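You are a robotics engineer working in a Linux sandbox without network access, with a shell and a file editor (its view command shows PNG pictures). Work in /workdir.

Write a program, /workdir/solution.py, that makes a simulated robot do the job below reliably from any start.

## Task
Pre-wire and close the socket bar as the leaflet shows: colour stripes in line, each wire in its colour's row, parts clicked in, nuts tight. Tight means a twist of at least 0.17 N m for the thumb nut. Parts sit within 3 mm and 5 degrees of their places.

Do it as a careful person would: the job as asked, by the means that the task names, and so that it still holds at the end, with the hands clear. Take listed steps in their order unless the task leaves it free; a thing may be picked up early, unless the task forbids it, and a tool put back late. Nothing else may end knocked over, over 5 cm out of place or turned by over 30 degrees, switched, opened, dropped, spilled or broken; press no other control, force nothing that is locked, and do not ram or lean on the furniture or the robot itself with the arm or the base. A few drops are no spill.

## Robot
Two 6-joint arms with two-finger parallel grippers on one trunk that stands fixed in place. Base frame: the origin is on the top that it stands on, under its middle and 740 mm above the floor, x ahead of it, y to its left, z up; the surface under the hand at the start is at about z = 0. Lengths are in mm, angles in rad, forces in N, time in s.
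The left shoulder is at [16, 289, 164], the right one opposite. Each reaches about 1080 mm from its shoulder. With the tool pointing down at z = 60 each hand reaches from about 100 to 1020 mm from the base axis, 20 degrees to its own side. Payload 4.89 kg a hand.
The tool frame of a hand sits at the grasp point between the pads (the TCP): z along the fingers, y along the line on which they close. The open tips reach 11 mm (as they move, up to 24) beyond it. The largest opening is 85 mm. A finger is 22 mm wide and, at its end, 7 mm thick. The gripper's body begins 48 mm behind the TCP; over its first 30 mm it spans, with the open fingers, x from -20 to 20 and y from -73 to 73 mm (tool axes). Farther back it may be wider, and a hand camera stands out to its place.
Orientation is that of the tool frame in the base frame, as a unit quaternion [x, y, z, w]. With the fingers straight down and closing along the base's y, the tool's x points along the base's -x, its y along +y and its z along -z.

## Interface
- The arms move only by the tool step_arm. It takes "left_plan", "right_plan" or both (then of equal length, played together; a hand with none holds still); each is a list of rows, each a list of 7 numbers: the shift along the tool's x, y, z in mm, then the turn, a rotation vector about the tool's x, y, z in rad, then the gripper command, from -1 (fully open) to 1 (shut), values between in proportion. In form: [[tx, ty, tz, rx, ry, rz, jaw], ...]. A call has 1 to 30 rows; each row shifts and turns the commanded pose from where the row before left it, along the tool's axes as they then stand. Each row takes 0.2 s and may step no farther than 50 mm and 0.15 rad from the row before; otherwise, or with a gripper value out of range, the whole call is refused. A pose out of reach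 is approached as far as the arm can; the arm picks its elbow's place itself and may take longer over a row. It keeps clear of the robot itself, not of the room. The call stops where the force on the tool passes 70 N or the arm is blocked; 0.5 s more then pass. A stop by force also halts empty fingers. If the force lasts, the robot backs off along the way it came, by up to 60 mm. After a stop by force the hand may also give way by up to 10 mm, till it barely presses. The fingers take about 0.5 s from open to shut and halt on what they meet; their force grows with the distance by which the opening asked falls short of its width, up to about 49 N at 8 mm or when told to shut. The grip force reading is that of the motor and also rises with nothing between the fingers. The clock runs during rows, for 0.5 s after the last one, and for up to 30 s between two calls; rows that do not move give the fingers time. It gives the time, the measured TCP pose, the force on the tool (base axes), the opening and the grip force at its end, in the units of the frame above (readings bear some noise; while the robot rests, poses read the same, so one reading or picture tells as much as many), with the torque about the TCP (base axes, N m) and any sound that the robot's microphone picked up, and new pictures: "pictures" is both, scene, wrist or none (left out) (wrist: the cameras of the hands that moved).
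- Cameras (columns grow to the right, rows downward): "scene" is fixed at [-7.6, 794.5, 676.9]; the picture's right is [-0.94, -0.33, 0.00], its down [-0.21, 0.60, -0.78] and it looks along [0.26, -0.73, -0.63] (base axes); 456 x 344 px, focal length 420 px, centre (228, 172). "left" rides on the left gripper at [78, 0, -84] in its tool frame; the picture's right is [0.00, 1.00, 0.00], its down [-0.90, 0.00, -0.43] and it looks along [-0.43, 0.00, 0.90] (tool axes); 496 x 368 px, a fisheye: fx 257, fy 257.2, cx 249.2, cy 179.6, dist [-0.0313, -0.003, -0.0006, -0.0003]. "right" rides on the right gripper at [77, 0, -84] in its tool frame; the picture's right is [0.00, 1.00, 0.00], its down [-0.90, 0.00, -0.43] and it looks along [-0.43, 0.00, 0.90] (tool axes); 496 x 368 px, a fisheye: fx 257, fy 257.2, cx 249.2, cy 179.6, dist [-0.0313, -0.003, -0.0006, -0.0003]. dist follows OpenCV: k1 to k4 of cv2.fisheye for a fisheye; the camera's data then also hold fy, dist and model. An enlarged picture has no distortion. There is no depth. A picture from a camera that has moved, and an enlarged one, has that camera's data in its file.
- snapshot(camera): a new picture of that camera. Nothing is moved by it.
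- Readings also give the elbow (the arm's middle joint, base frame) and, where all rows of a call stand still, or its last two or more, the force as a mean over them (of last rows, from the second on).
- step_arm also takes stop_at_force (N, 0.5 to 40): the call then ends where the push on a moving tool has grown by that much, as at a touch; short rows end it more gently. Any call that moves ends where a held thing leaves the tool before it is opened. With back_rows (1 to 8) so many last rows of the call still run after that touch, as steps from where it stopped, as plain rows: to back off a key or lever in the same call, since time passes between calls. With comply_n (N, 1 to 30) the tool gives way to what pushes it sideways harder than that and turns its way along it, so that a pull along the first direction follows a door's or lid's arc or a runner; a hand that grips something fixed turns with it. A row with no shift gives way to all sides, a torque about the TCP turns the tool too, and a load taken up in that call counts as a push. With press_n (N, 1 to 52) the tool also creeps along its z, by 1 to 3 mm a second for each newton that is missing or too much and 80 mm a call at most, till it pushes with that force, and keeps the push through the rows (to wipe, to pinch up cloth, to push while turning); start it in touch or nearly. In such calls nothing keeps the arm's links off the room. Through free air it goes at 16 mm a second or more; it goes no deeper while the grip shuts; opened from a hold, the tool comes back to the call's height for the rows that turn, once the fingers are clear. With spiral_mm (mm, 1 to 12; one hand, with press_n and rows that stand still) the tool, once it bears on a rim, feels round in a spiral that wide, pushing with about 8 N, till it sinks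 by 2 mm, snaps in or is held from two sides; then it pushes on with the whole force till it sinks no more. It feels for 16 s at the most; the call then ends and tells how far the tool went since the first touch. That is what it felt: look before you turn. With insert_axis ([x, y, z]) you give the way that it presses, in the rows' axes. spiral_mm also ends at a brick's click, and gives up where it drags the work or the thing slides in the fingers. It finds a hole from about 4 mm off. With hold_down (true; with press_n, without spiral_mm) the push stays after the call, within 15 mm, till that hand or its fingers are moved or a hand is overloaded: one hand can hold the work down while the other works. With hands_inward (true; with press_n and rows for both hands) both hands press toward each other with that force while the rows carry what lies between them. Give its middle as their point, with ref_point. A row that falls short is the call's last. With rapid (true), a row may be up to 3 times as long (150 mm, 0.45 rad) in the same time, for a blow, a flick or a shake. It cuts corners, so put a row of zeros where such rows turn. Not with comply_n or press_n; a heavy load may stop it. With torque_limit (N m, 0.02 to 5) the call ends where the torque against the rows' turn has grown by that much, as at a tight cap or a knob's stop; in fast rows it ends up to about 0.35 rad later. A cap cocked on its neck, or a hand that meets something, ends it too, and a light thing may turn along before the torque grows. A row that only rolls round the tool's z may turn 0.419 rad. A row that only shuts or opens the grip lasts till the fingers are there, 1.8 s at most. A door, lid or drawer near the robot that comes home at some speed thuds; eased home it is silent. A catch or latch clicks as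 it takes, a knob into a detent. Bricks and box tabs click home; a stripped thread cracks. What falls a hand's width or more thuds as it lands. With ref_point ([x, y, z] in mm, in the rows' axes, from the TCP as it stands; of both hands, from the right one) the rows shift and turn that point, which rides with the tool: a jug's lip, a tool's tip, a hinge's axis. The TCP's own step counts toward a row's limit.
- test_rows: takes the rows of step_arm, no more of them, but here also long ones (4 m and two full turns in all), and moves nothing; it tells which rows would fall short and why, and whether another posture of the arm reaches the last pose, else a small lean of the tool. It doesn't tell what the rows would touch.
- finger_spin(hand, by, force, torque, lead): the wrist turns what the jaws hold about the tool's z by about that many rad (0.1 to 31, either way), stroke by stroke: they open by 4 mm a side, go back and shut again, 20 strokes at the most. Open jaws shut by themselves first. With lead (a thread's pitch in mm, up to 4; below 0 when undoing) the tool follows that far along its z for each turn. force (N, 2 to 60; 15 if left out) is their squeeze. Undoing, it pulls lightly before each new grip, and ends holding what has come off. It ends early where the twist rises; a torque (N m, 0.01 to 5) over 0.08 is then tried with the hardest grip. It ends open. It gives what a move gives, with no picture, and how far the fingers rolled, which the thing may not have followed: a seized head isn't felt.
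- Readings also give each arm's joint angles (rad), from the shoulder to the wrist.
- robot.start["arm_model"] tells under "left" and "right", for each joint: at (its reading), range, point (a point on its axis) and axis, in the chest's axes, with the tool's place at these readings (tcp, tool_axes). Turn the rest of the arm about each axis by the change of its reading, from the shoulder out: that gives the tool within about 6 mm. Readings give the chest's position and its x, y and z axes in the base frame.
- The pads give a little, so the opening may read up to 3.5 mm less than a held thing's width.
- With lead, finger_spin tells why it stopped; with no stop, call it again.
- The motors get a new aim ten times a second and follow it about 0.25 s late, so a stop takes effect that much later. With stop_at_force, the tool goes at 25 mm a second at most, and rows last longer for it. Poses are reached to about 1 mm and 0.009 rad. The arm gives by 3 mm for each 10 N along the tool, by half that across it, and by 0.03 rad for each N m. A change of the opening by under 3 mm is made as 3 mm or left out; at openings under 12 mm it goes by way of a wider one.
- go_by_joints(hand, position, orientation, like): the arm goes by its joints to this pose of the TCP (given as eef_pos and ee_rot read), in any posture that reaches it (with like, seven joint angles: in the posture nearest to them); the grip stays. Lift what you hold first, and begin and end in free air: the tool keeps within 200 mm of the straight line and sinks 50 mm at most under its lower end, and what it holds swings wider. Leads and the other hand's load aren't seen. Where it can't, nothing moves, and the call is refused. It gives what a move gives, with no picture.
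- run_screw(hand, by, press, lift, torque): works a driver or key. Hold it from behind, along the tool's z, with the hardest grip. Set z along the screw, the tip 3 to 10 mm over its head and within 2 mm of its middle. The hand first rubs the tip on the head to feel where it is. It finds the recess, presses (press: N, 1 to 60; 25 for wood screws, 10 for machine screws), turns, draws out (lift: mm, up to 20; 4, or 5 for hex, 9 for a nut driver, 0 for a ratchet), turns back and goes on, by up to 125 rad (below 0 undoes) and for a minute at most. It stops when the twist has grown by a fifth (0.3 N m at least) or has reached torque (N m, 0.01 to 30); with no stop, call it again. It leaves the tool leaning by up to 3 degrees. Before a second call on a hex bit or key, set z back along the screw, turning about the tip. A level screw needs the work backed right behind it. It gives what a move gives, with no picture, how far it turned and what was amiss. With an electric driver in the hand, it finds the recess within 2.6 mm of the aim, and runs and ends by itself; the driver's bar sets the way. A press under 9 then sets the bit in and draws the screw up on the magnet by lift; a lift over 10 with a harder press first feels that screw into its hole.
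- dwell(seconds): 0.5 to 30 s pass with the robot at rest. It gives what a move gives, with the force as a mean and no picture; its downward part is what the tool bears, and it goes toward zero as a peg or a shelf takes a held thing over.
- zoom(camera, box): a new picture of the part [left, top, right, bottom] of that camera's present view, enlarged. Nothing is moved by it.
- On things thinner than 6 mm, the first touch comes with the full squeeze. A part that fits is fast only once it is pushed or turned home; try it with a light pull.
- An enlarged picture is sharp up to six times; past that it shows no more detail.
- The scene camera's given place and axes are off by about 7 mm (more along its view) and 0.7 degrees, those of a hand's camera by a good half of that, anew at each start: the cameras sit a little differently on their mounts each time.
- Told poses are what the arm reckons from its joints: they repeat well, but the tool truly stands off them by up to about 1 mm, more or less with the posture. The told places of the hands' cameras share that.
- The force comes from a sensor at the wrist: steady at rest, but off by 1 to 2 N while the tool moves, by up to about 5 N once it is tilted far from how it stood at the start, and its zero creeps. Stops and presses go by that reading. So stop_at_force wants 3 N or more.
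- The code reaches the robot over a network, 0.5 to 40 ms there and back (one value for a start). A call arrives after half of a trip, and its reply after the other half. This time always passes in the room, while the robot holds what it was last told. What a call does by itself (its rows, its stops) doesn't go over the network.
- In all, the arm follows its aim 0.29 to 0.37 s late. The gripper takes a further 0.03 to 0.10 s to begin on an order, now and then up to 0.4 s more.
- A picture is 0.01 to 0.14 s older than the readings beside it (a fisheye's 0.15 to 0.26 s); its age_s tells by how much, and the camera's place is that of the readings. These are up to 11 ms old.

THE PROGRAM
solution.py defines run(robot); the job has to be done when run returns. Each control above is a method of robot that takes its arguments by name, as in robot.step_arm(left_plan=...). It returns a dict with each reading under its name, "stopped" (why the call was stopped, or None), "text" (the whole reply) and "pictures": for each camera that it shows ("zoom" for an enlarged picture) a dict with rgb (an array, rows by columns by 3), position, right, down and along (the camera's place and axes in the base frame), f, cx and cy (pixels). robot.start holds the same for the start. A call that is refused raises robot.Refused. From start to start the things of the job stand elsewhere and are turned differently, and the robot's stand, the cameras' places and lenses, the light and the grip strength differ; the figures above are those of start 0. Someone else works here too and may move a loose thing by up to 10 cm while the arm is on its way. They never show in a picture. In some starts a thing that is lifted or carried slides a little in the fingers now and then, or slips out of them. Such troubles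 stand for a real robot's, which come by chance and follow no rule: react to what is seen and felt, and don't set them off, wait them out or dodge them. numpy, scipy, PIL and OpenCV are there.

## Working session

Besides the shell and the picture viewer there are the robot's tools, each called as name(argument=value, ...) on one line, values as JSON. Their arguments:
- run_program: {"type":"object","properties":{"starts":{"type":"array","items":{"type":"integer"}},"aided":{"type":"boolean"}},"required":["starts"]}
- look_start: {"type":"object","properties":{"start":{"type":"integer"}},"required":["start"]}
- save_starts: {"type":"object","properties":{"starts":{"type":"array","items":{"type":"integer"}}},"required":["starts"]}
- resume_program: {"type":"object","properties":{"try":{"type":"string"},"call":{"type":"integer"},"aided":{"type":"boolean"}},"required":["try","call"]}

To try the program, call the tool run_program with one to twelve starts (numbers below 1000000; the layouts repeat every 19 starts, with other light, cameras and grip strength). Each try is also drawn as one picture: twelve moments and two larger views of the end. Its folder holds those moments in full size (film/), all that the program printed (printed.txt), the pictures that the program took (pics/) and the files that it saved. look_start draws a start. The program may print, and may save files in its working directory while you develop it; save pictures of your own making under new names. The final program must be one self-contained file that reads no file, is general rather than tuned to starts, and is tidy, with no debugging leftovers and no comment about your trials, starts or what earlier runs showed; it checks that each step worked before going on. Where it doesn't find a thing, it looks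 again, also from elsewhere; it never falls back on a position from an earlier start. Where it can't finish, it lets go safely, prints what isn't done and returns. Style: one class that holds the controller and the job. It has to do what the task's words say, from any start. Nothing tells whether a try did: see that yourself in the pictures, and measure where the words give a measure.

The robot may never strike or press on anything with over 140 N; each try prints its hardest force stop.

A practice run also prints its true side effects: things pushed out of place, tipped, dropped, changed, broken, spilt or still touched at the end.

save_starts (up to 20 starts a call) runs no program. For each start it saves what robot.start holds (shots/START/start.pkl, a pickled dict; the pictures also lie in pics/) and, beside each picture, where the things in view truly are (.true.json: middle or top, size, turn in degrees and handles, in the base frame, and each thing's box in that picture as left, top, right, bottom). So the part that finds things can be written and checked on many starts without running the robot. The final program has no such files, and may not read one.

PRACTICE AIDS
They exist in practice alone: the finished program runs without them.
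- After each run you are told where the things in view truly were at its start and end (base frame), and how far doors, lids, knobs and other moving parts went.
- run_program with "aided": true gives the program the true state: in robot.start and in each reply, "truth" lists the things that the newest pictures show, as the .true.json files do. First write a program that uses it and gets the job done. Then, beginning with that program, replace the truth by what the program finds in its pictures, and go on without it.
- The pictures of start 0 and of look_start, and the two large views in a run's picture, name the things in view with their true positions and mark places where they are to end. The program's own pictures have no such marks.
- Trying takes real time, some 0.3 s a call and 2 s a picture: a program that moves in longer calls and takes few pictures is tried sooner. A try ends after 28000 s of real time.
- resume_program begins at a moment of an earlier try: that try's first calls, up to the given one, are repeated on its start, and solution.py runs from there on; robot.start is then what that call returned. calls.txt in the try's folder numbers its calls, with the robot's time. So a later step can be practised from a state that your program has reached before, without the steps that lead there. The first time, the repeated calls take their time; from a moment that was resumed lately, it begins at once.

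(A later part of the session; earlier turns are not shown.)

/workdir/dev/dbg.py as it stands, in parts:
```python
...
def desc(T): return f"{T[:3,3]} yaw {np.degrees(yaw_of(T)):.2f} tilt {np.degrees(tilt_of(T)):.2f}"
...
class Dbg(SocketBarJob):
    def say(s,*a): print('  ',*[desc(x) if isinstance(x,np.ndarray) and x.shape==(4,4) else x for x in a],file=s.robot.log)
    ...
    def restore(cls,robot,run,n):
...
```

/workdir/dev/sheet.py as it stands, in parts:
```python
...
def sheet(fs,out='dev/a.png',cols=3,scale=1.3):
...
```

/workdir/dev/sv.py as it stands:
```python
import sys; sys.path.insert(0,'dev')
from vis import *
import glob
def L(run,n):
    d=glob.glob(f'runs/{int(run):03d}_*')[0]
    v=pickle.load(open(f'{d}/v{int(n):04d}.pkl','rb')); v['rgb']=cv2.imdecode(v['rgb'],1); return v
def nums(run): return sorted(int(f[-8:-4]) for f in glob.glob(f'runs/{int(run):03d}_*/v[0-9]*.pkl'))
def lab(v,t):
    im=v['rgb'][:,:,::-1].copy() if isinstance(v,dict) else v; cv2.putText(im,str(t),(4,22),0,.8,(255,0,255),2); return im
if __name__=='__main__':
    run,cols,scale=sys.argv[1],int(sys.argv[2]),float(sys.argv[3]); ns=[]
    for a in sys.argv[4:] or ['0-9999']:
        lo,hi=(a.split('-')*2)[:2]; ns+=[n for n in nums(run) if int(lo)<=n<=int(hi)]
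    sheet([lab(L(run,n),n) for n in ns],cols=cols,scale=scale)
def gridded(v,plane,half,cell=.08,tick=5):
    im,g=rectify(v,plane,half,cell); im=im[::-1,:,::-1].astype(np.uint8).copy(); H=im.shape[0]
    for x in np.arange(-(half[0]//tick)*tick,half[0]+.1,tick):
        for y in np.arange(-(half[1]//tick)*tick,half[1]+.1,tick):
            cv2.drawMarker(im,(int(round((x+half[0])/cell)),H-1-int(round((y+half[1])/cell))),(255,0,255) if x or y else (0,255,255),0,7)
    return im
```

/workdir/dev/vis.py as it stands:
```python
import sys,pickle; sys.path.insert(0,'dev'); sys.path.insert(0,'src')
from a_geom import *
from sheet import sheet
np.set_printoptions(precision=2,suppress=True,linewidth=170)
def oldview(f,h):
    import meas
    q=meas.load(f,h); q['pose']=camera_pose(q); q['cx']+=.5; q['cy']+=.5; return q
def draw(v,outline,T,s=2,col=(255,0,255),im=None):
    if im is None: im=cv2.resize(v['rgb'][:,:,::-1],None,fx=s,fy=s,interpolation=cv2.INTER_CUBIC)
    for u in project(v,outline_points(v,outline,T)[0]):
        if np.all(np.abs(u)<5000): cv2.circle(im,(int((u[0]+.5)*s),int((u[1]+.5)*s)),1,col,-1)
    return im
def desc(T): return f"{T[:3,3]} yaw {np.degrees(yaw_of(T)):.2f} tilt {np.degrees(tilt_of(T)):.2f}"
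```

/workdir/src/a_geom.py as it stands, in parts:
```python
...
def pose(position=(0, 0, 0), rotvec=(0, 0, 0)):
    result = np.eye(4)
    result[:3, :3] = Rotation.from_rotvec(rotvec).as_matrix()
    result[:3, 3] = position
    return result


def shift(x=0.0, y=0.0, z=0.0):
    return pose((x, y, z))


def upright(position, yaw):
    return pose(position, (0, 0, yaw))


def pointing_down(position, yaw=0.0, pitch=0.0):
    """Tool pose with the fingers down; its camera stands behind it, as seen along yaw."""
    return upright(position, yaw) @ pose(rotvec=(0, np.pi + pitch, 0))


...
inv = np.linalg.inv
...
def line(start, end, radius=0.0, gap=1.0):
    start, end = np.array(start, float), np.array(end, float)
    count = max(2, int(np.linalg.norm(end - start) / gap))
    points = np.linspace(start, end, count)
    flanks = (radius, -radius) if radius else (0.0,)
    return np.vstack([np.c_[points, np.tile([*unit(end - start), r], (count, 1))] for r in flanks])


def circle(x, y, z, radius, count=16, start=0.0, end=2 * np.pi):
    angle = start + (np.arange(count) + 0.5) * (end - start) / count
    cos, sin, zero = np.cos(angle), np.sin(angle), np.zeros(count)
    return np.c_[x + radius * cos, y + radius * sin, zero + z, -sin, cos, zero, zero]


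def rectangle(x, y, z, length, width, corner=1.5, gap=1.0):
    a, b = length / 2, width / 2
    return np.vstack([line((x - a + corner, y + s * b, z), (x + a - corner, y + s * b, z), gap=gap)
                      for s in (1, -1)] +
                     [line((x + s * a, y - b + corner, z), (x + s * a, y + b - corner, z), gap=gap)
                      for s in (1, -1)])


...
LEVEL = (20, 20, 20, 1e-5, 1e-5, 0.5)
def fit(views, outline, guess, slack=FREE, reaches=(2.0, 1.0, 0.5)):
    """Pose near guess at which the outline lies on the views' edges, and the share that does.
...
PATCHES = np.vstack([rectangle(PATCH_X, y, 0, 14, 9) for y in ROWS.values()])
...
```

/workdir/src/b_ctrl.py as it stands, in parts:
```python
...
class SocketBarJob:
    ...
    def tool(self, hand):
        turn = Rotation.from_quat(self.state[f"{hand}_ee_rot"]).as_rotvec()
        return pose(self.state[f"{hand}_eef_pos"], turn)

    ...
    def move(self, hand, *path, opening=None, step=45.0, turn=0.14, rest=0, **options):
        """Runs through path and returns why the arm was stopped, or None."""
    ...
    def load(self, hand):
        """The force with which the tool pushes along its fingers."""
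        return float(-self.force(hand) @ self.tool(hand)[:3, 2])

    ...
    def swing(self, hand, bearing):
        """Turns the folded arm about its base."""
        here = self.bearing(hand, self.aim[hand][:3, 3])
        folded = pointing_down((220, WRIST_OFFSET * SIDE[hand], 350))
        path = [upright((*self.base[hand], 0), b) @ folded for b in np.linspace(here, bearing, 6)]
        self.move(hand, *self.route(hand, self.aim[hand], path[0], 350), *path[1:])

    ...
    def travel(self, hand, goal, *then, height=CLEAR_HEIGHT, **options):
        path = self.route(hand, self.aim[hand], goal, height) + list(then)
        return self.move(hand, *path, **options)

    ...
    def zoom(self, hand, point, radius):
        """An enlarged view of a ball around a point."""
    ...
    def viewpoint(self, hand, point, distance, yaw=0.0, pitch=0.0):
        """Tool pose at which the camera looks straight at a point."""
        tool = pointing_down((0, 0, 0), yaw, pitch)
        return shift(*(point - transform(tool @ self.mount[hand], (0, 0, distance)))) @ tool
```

View /workdir/dev/a.png

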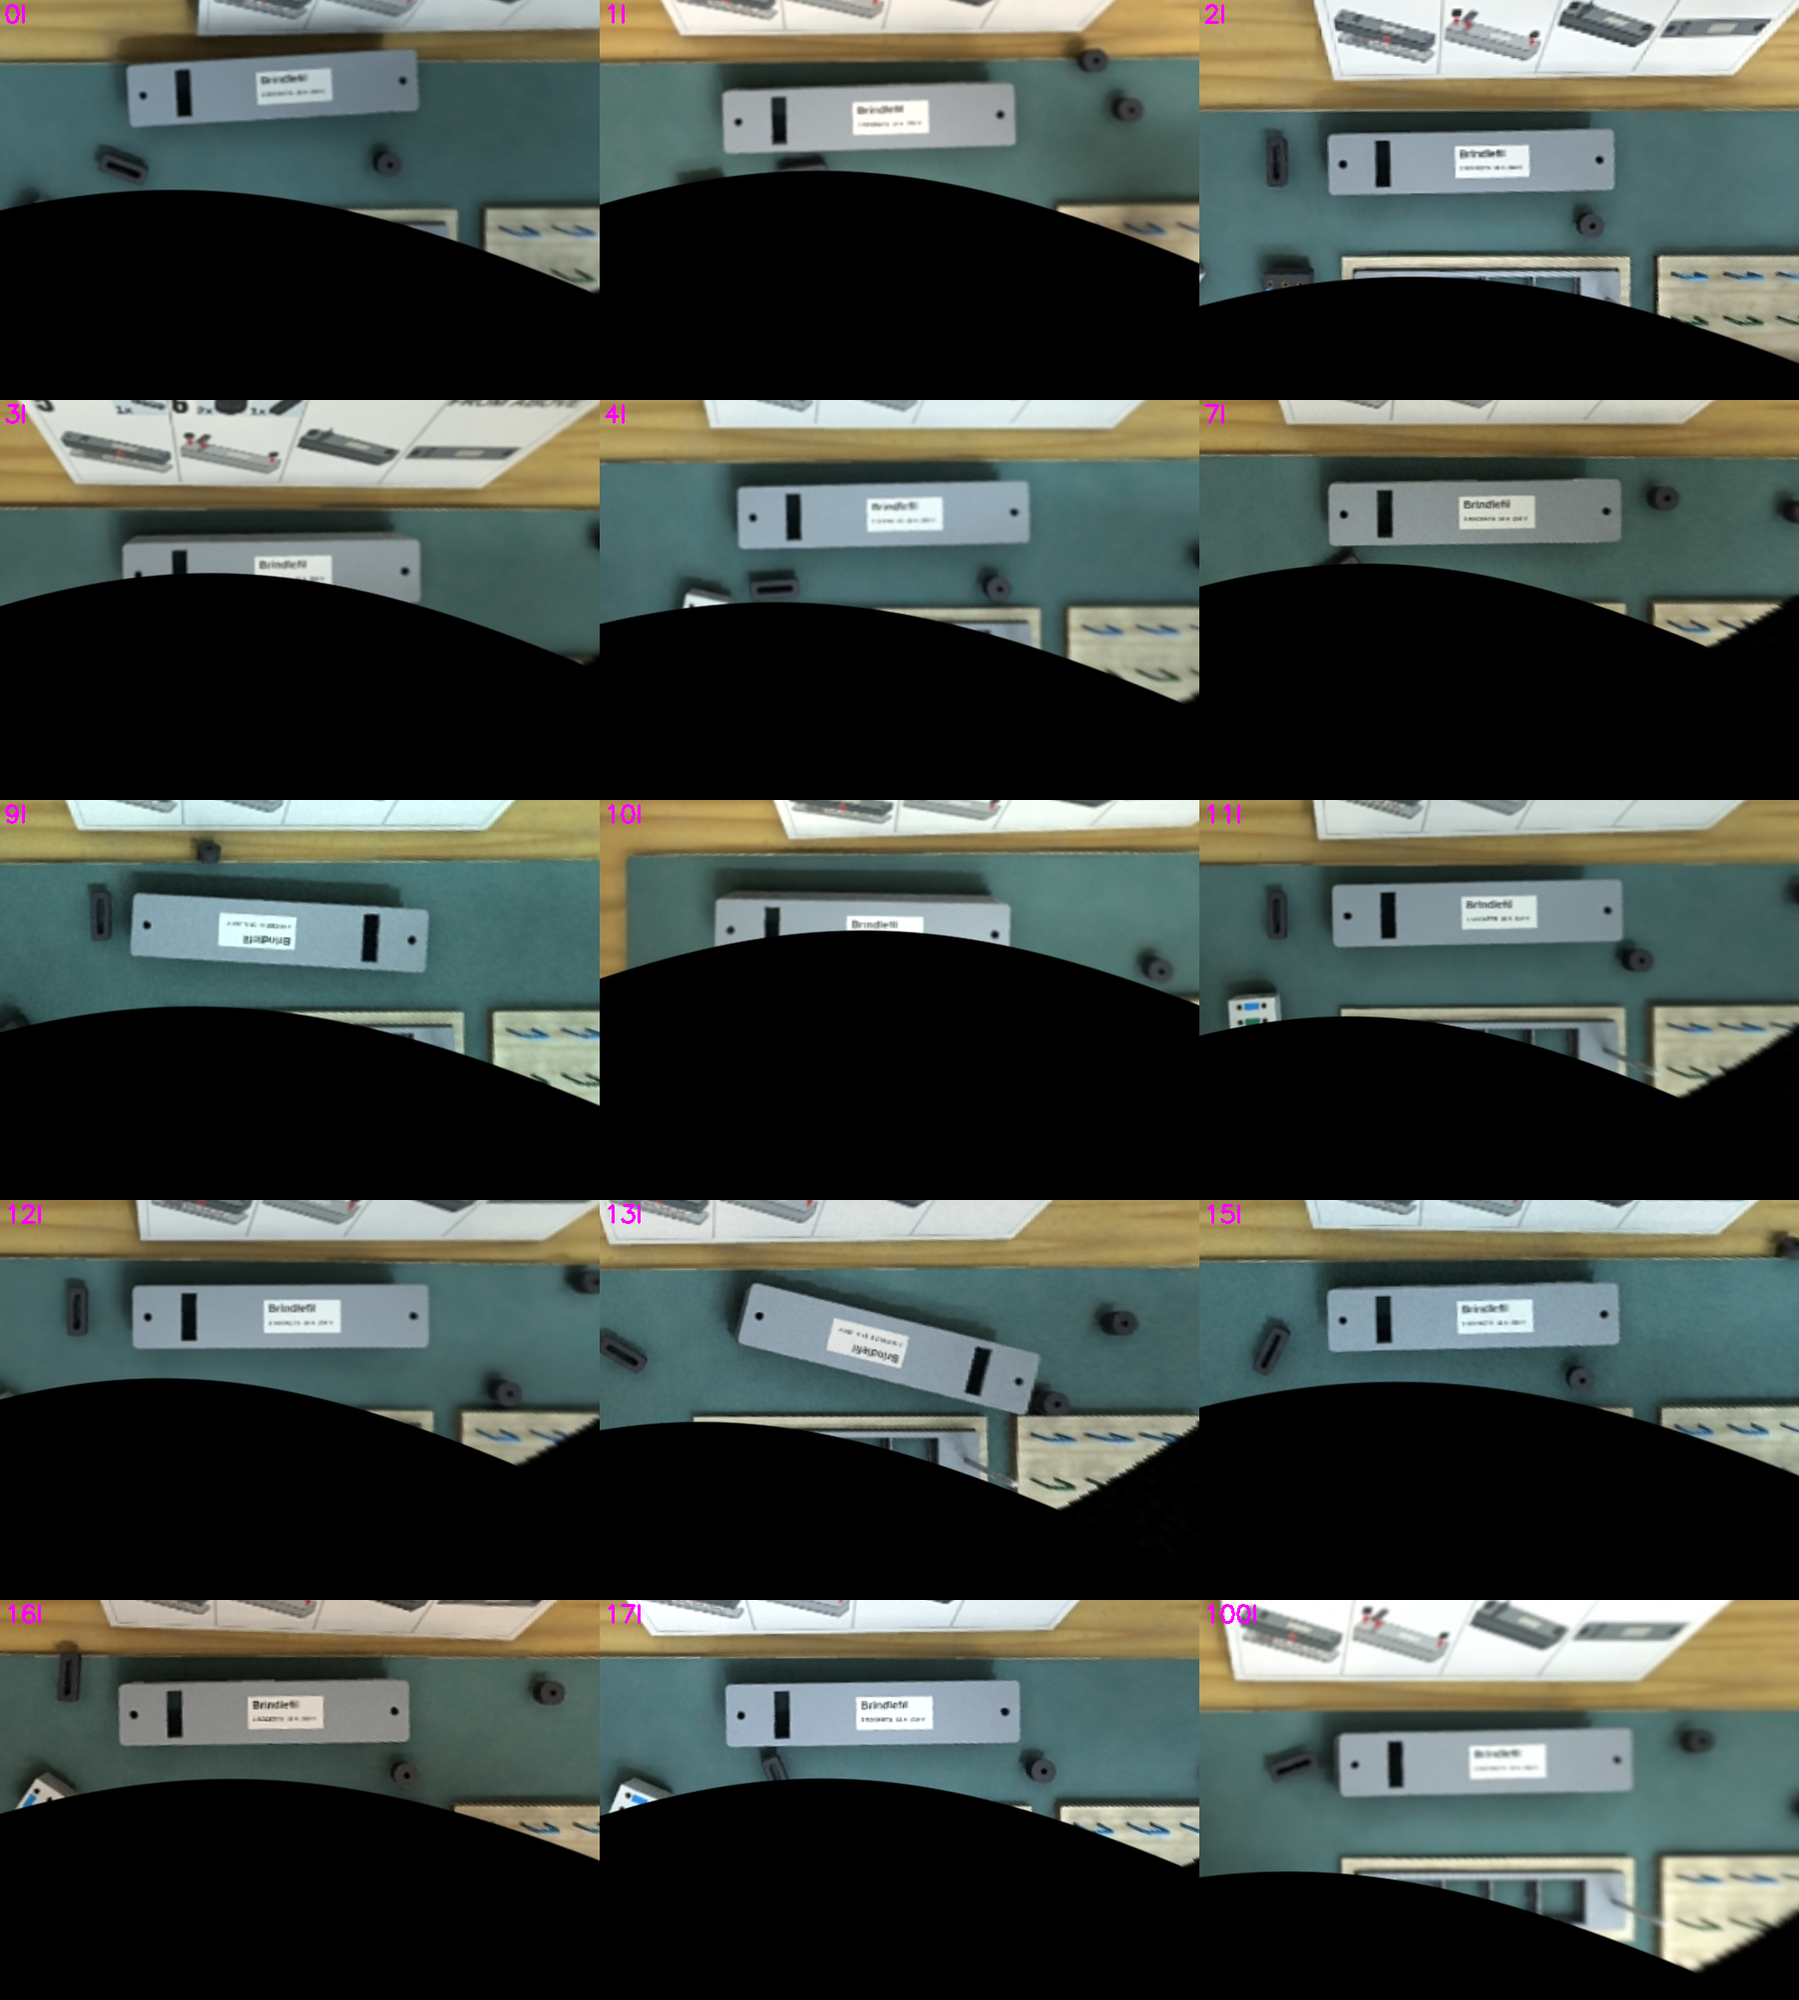

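```bash
cd /workdir && cat > dev/link1.py <<'E'
import sys; sys.path.insert(0,'dev')
from sv import *
V={n:L(19,n) for n in nums(19)}
bar=upright((301.6,-30.28,20.2),np.radians(89.95))
T,q=fit([V[141],V[143]],PATCHES,bar,LEVEL); print(desc(inv(bar)@T),q)
for a,b,x in ((141,143,122),(145,147,-122)):
  S=np.vstack([line((0,0,2),(0,0,36),3.0),circle(0,0,54,2)])
  Ts,q=fit([V[a],V[b]],S,bar@shift(x),LEVEL,(1.5,1,.5)); print(desc(inv(bar)@Ts),q)
B=[L(21,175),V[125],V[127]]
for z,l,w in ((0,47.5,17),):
  Tb,q=fit(B,rectangle(0,0,0,w,l,4),upright((386.6,163,20.8),np.radians(160.4)),LEVEL,(.5,.3)); print(desc(Tb),q)
v=oldview('runs/004_start0/L_frame_z1.pkl','left')
b0=upright((300.3,-29.3,20.2),np.pi/2)
side=lambda T,x,z:T@pose((0,x,z),(np.pi/2,0,0))
sheet([gridded(V[141],T@shift(112),(28,33),.08),gridded(V[145],bar@shift(-112),(28,33),.08),gridded(v,b0@shift(30),(28,33),.08),gridded(B[0],Tb,(15,28),.07),gridded(L(22,234),side(upright((300.2,54,72.3),np.pi/2),24.75,0),(16,16),.06),gridded(L(22,236),side(upright((301,-152,76.5),np.pi/2),12,0),(16,20),.06)],cols=3,scale=.9)
E
python3 dev/link1.py
```

```text
[-0.24 -1.3   0.86] yaw 0.56 tilt 0.00 0.946078431372549
[122.25  -0.2    0.22] yaw -0.04 tilt 0.00 0.9642857142857143
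[-122.24   -0.05   -0.19] yaw 0.00 tilt 0.00 0.9761904761904762
[386.82 163.27  20.  ] yaw 160.28 tilt 0.00 0.5798611111111112
```

View /workdir/dev/a.png

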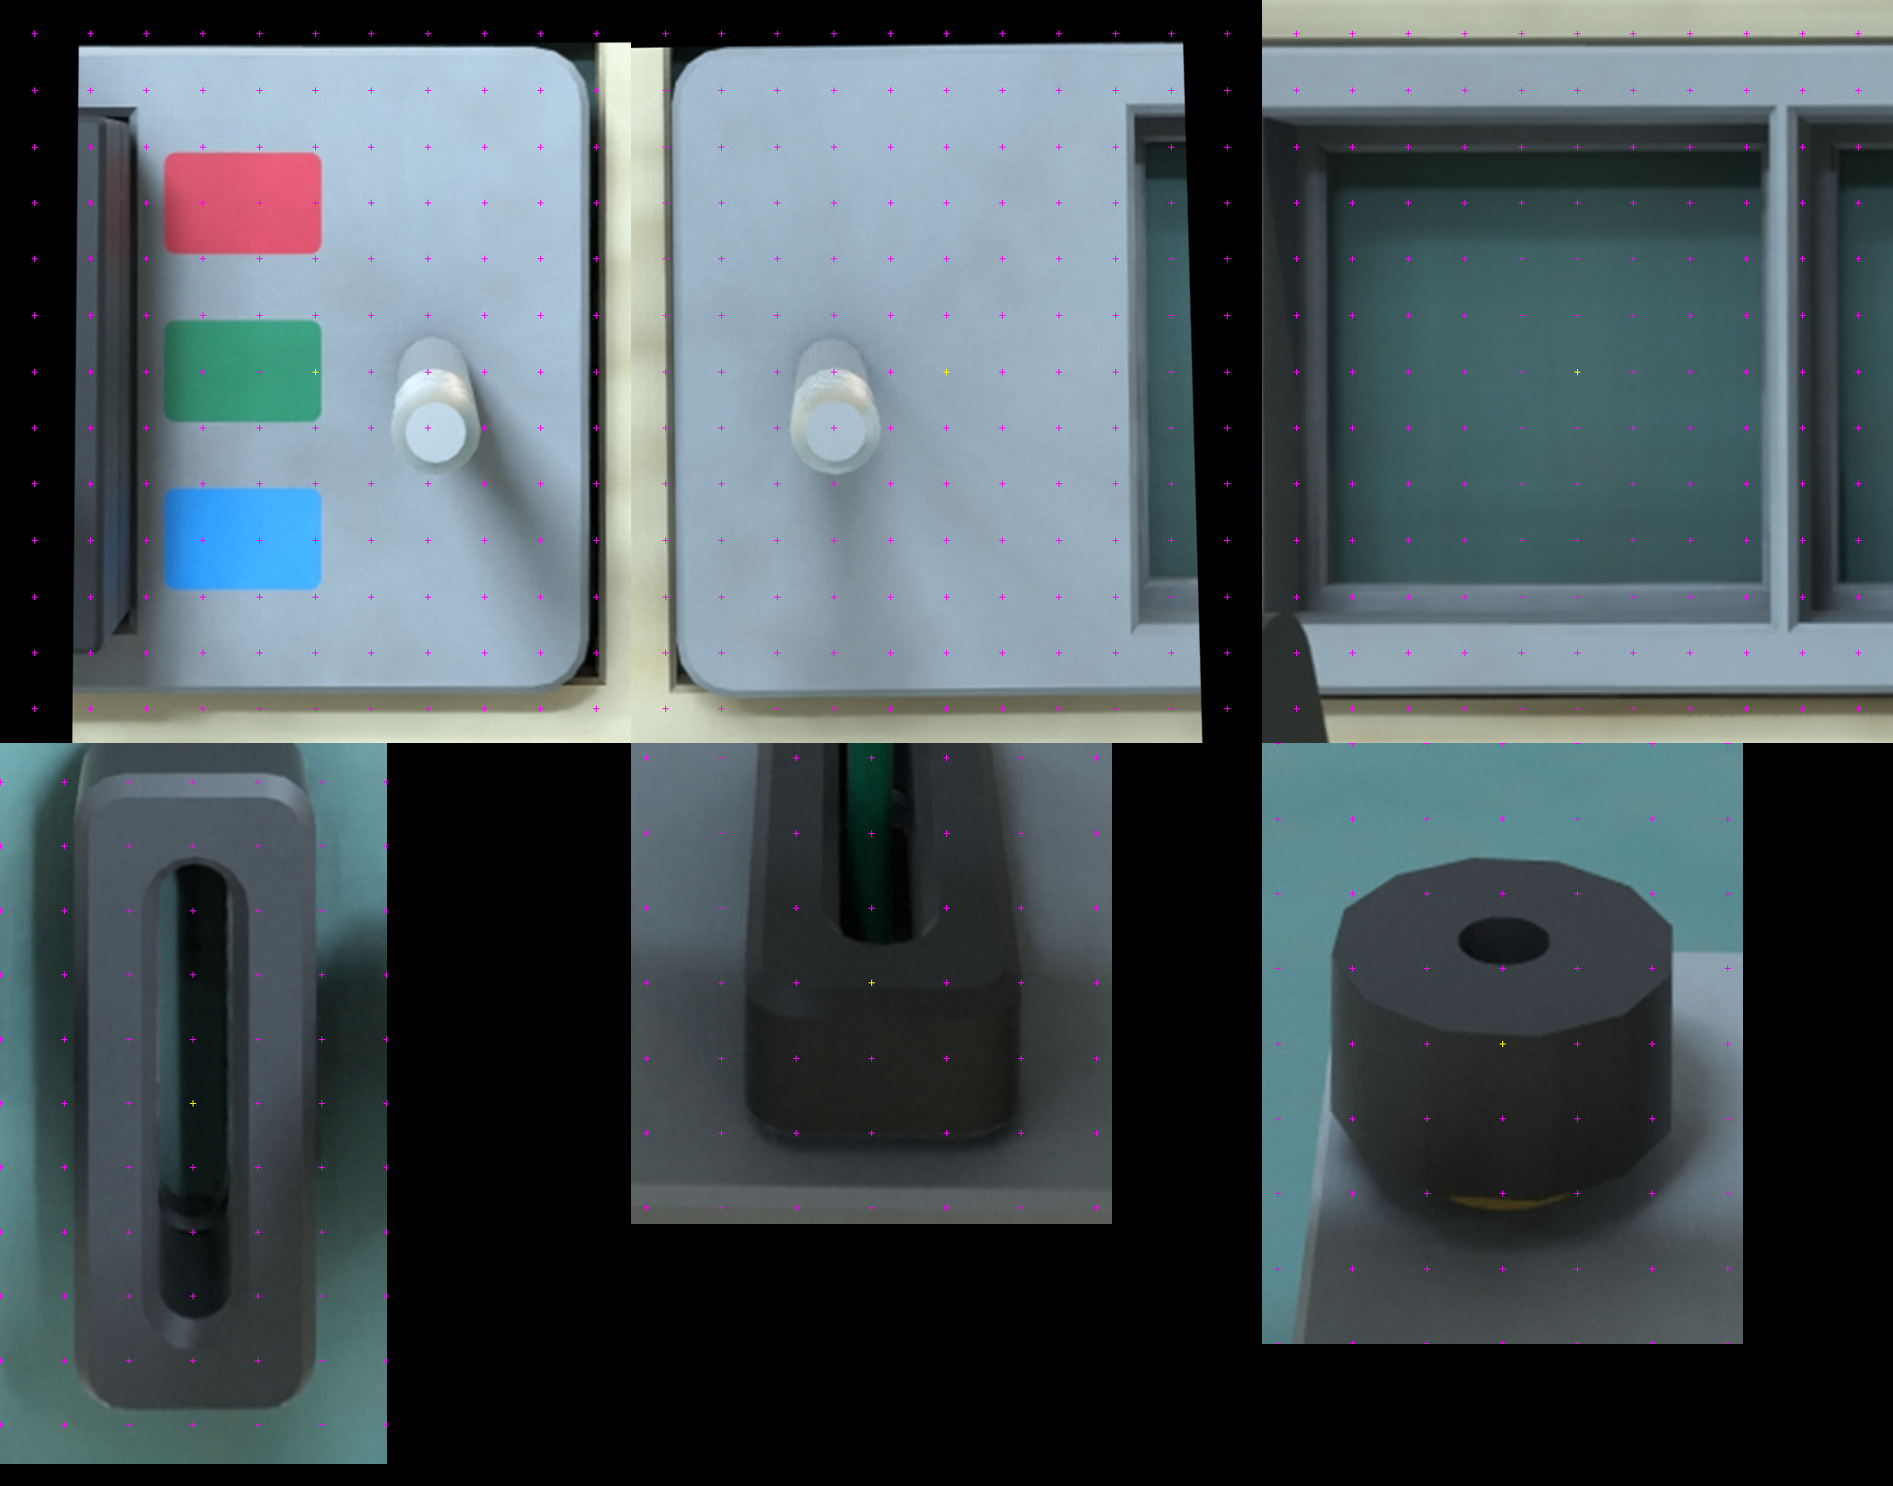

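```bash
cd /workdir
cat > dev/t4.py <<'E'
def run(robot):
  j=Dbg.restore(robot,18,118); h='left'
  try:
    j.travel(h,pointing_down((400,150,280),-np.pi/2),opening=36,rest=2)
    p=j.tool(h)[:3,3]+(0,0,50)
    j.swing('right',-0.1)
    j.travel('right',j.viewpoint('right',p,330,np.pi/2,-1.13),height=300,opening=85,rest=2)
    j.robot.log.write(str(j.tool(h))+'\n')
    for o in (36,4,60):
        j.move(h,opening=o); j.zoom('right',p,90); pickle.dump((j.tool(h),j.state[h+'_opening']),open(f'T{j.robot.n}.pkl','wb'))
    j.move(h,pointing_down((400,150,280),0),opening=36,rest=2)
    j.zoom('right',p+(0,0,30),125); pickle.dump((j.tool(h),36),open(f'T{j.robot.n}.pkl','wb'))
  except Exception: j.say(traceback.format_exc())
E
./mk t4
```

```text
(no output)
```

resume_program(try="018_start0", call=118)

```text
start 0: the program ran to its end; ended at 217 s after 11 calls; force stops 0; side effects: none; picture: runs/023_start0/film.png
truly, at the start (base frame, mm): back cover middle [469.0, 19.0, 28.0], turned -87.0 degrees; switch module middle [216.0, 264.0, 21.0], turned 23.0 degrees; socket module middle [199.0, 77.0, 21.0], turned 88.0 degrees; socket module middle [324.0, 246.0, 21.0], turned -41.0 degrees; socket module middle [206.0, 388.0, 13.0], turned -147.0 degrees; green link wire middle [280.0, -232.0, 24.0], turned -90.0 degrees; green link wire middle [280.0, -286.0, 24.0], turned -90.0 degrees; green link wire middle [280.0, -340.0, 24.0], turned -90.0 degrees; blue link wire middle [325.0, -232.0, 24.0], turned -90.0 degrees; blue link wire middle [325.0, -286.0, 24.0], turned -90.0 degrees; blue link wire middle [325.0, -340.0, 24.0], turned -90.0 degrees; red link wire middle [235.0, -232.0, 24.0], turned -90.0 degrees; red link wire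 middle [235.0, -286.0, 24.0], turned -90.0 degrees; red link wire middle [235.0, -340.0, 24.0], turned -90.0 degrees; red tail wire middle [233.0, -380.0, 45.0], turned -90.0 degrees; green tail wire middle [278.0, -380.0, 45.0], turned -90.0 degrees
truly, at the end (base frame, mm): back cover middle [469.0, 19.0, 28.0], turned -87.0 degrees; switch module middle [301.0, 42.0, 22.0], turned -90.0 degrees; socket module middle [301.0, -6.0, 22.0], turned -90.0 degrees; socket module middle [301.0, -54.0, 22.0], turned -90.0 degrees; socket module middle [206.0, 388.0, 13.0], turned -147.0 degrees; green link wire middle [301.0, 18.0, 41.0], turned -89.0 degrees; green tail wire middle [301.0, 54.0, 63.0], turned -90.0 degrees; cable bush middle [386.0, 163.0, 15.0], turned 160.0 degrees; thumb nut middle [390.0, -105.0, 16.0], turned -53.0 degrees; thumb nut middle [429.0, -361.0, 16.0], turned 100.0 degrees; socket bar frame middle [301.0, -30.0, 41.0], turned -90.0 degrees; socket bar board middle [345.0, -30.0, 9.0], turned -90.0 degrees; socket bar leaflet middle [622.0, -121.0, 133.0], turned -89.0 degrees
```

```bash
cd /workdir && cat > dev/link1.py <<'E'
import sys; sys.path.insert(0,'dev')
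from sv import *
ims=[]
for k,n in enumerate(nums(23)):
    T,o=pickle.load(open(f'runs/023_start0/T{n}.pkl','rb')); print(o)
    P=T@pose(rotvec=(0,np.pi,0))@(upright((0,0,0),np.pi/2) if k<3 else np.eye(4))@pose((0,0,50),(np.pi/2,0,0))
    ims.append(gridded(L(23,n),P,(80,80) if k<3 else (120,120),.2 if k<3 else .3,10))
sheet(ims,cols=2,scale=1)
E
python3 dev/link1.py
```

```text
36.0
4.0
60.4
36
```

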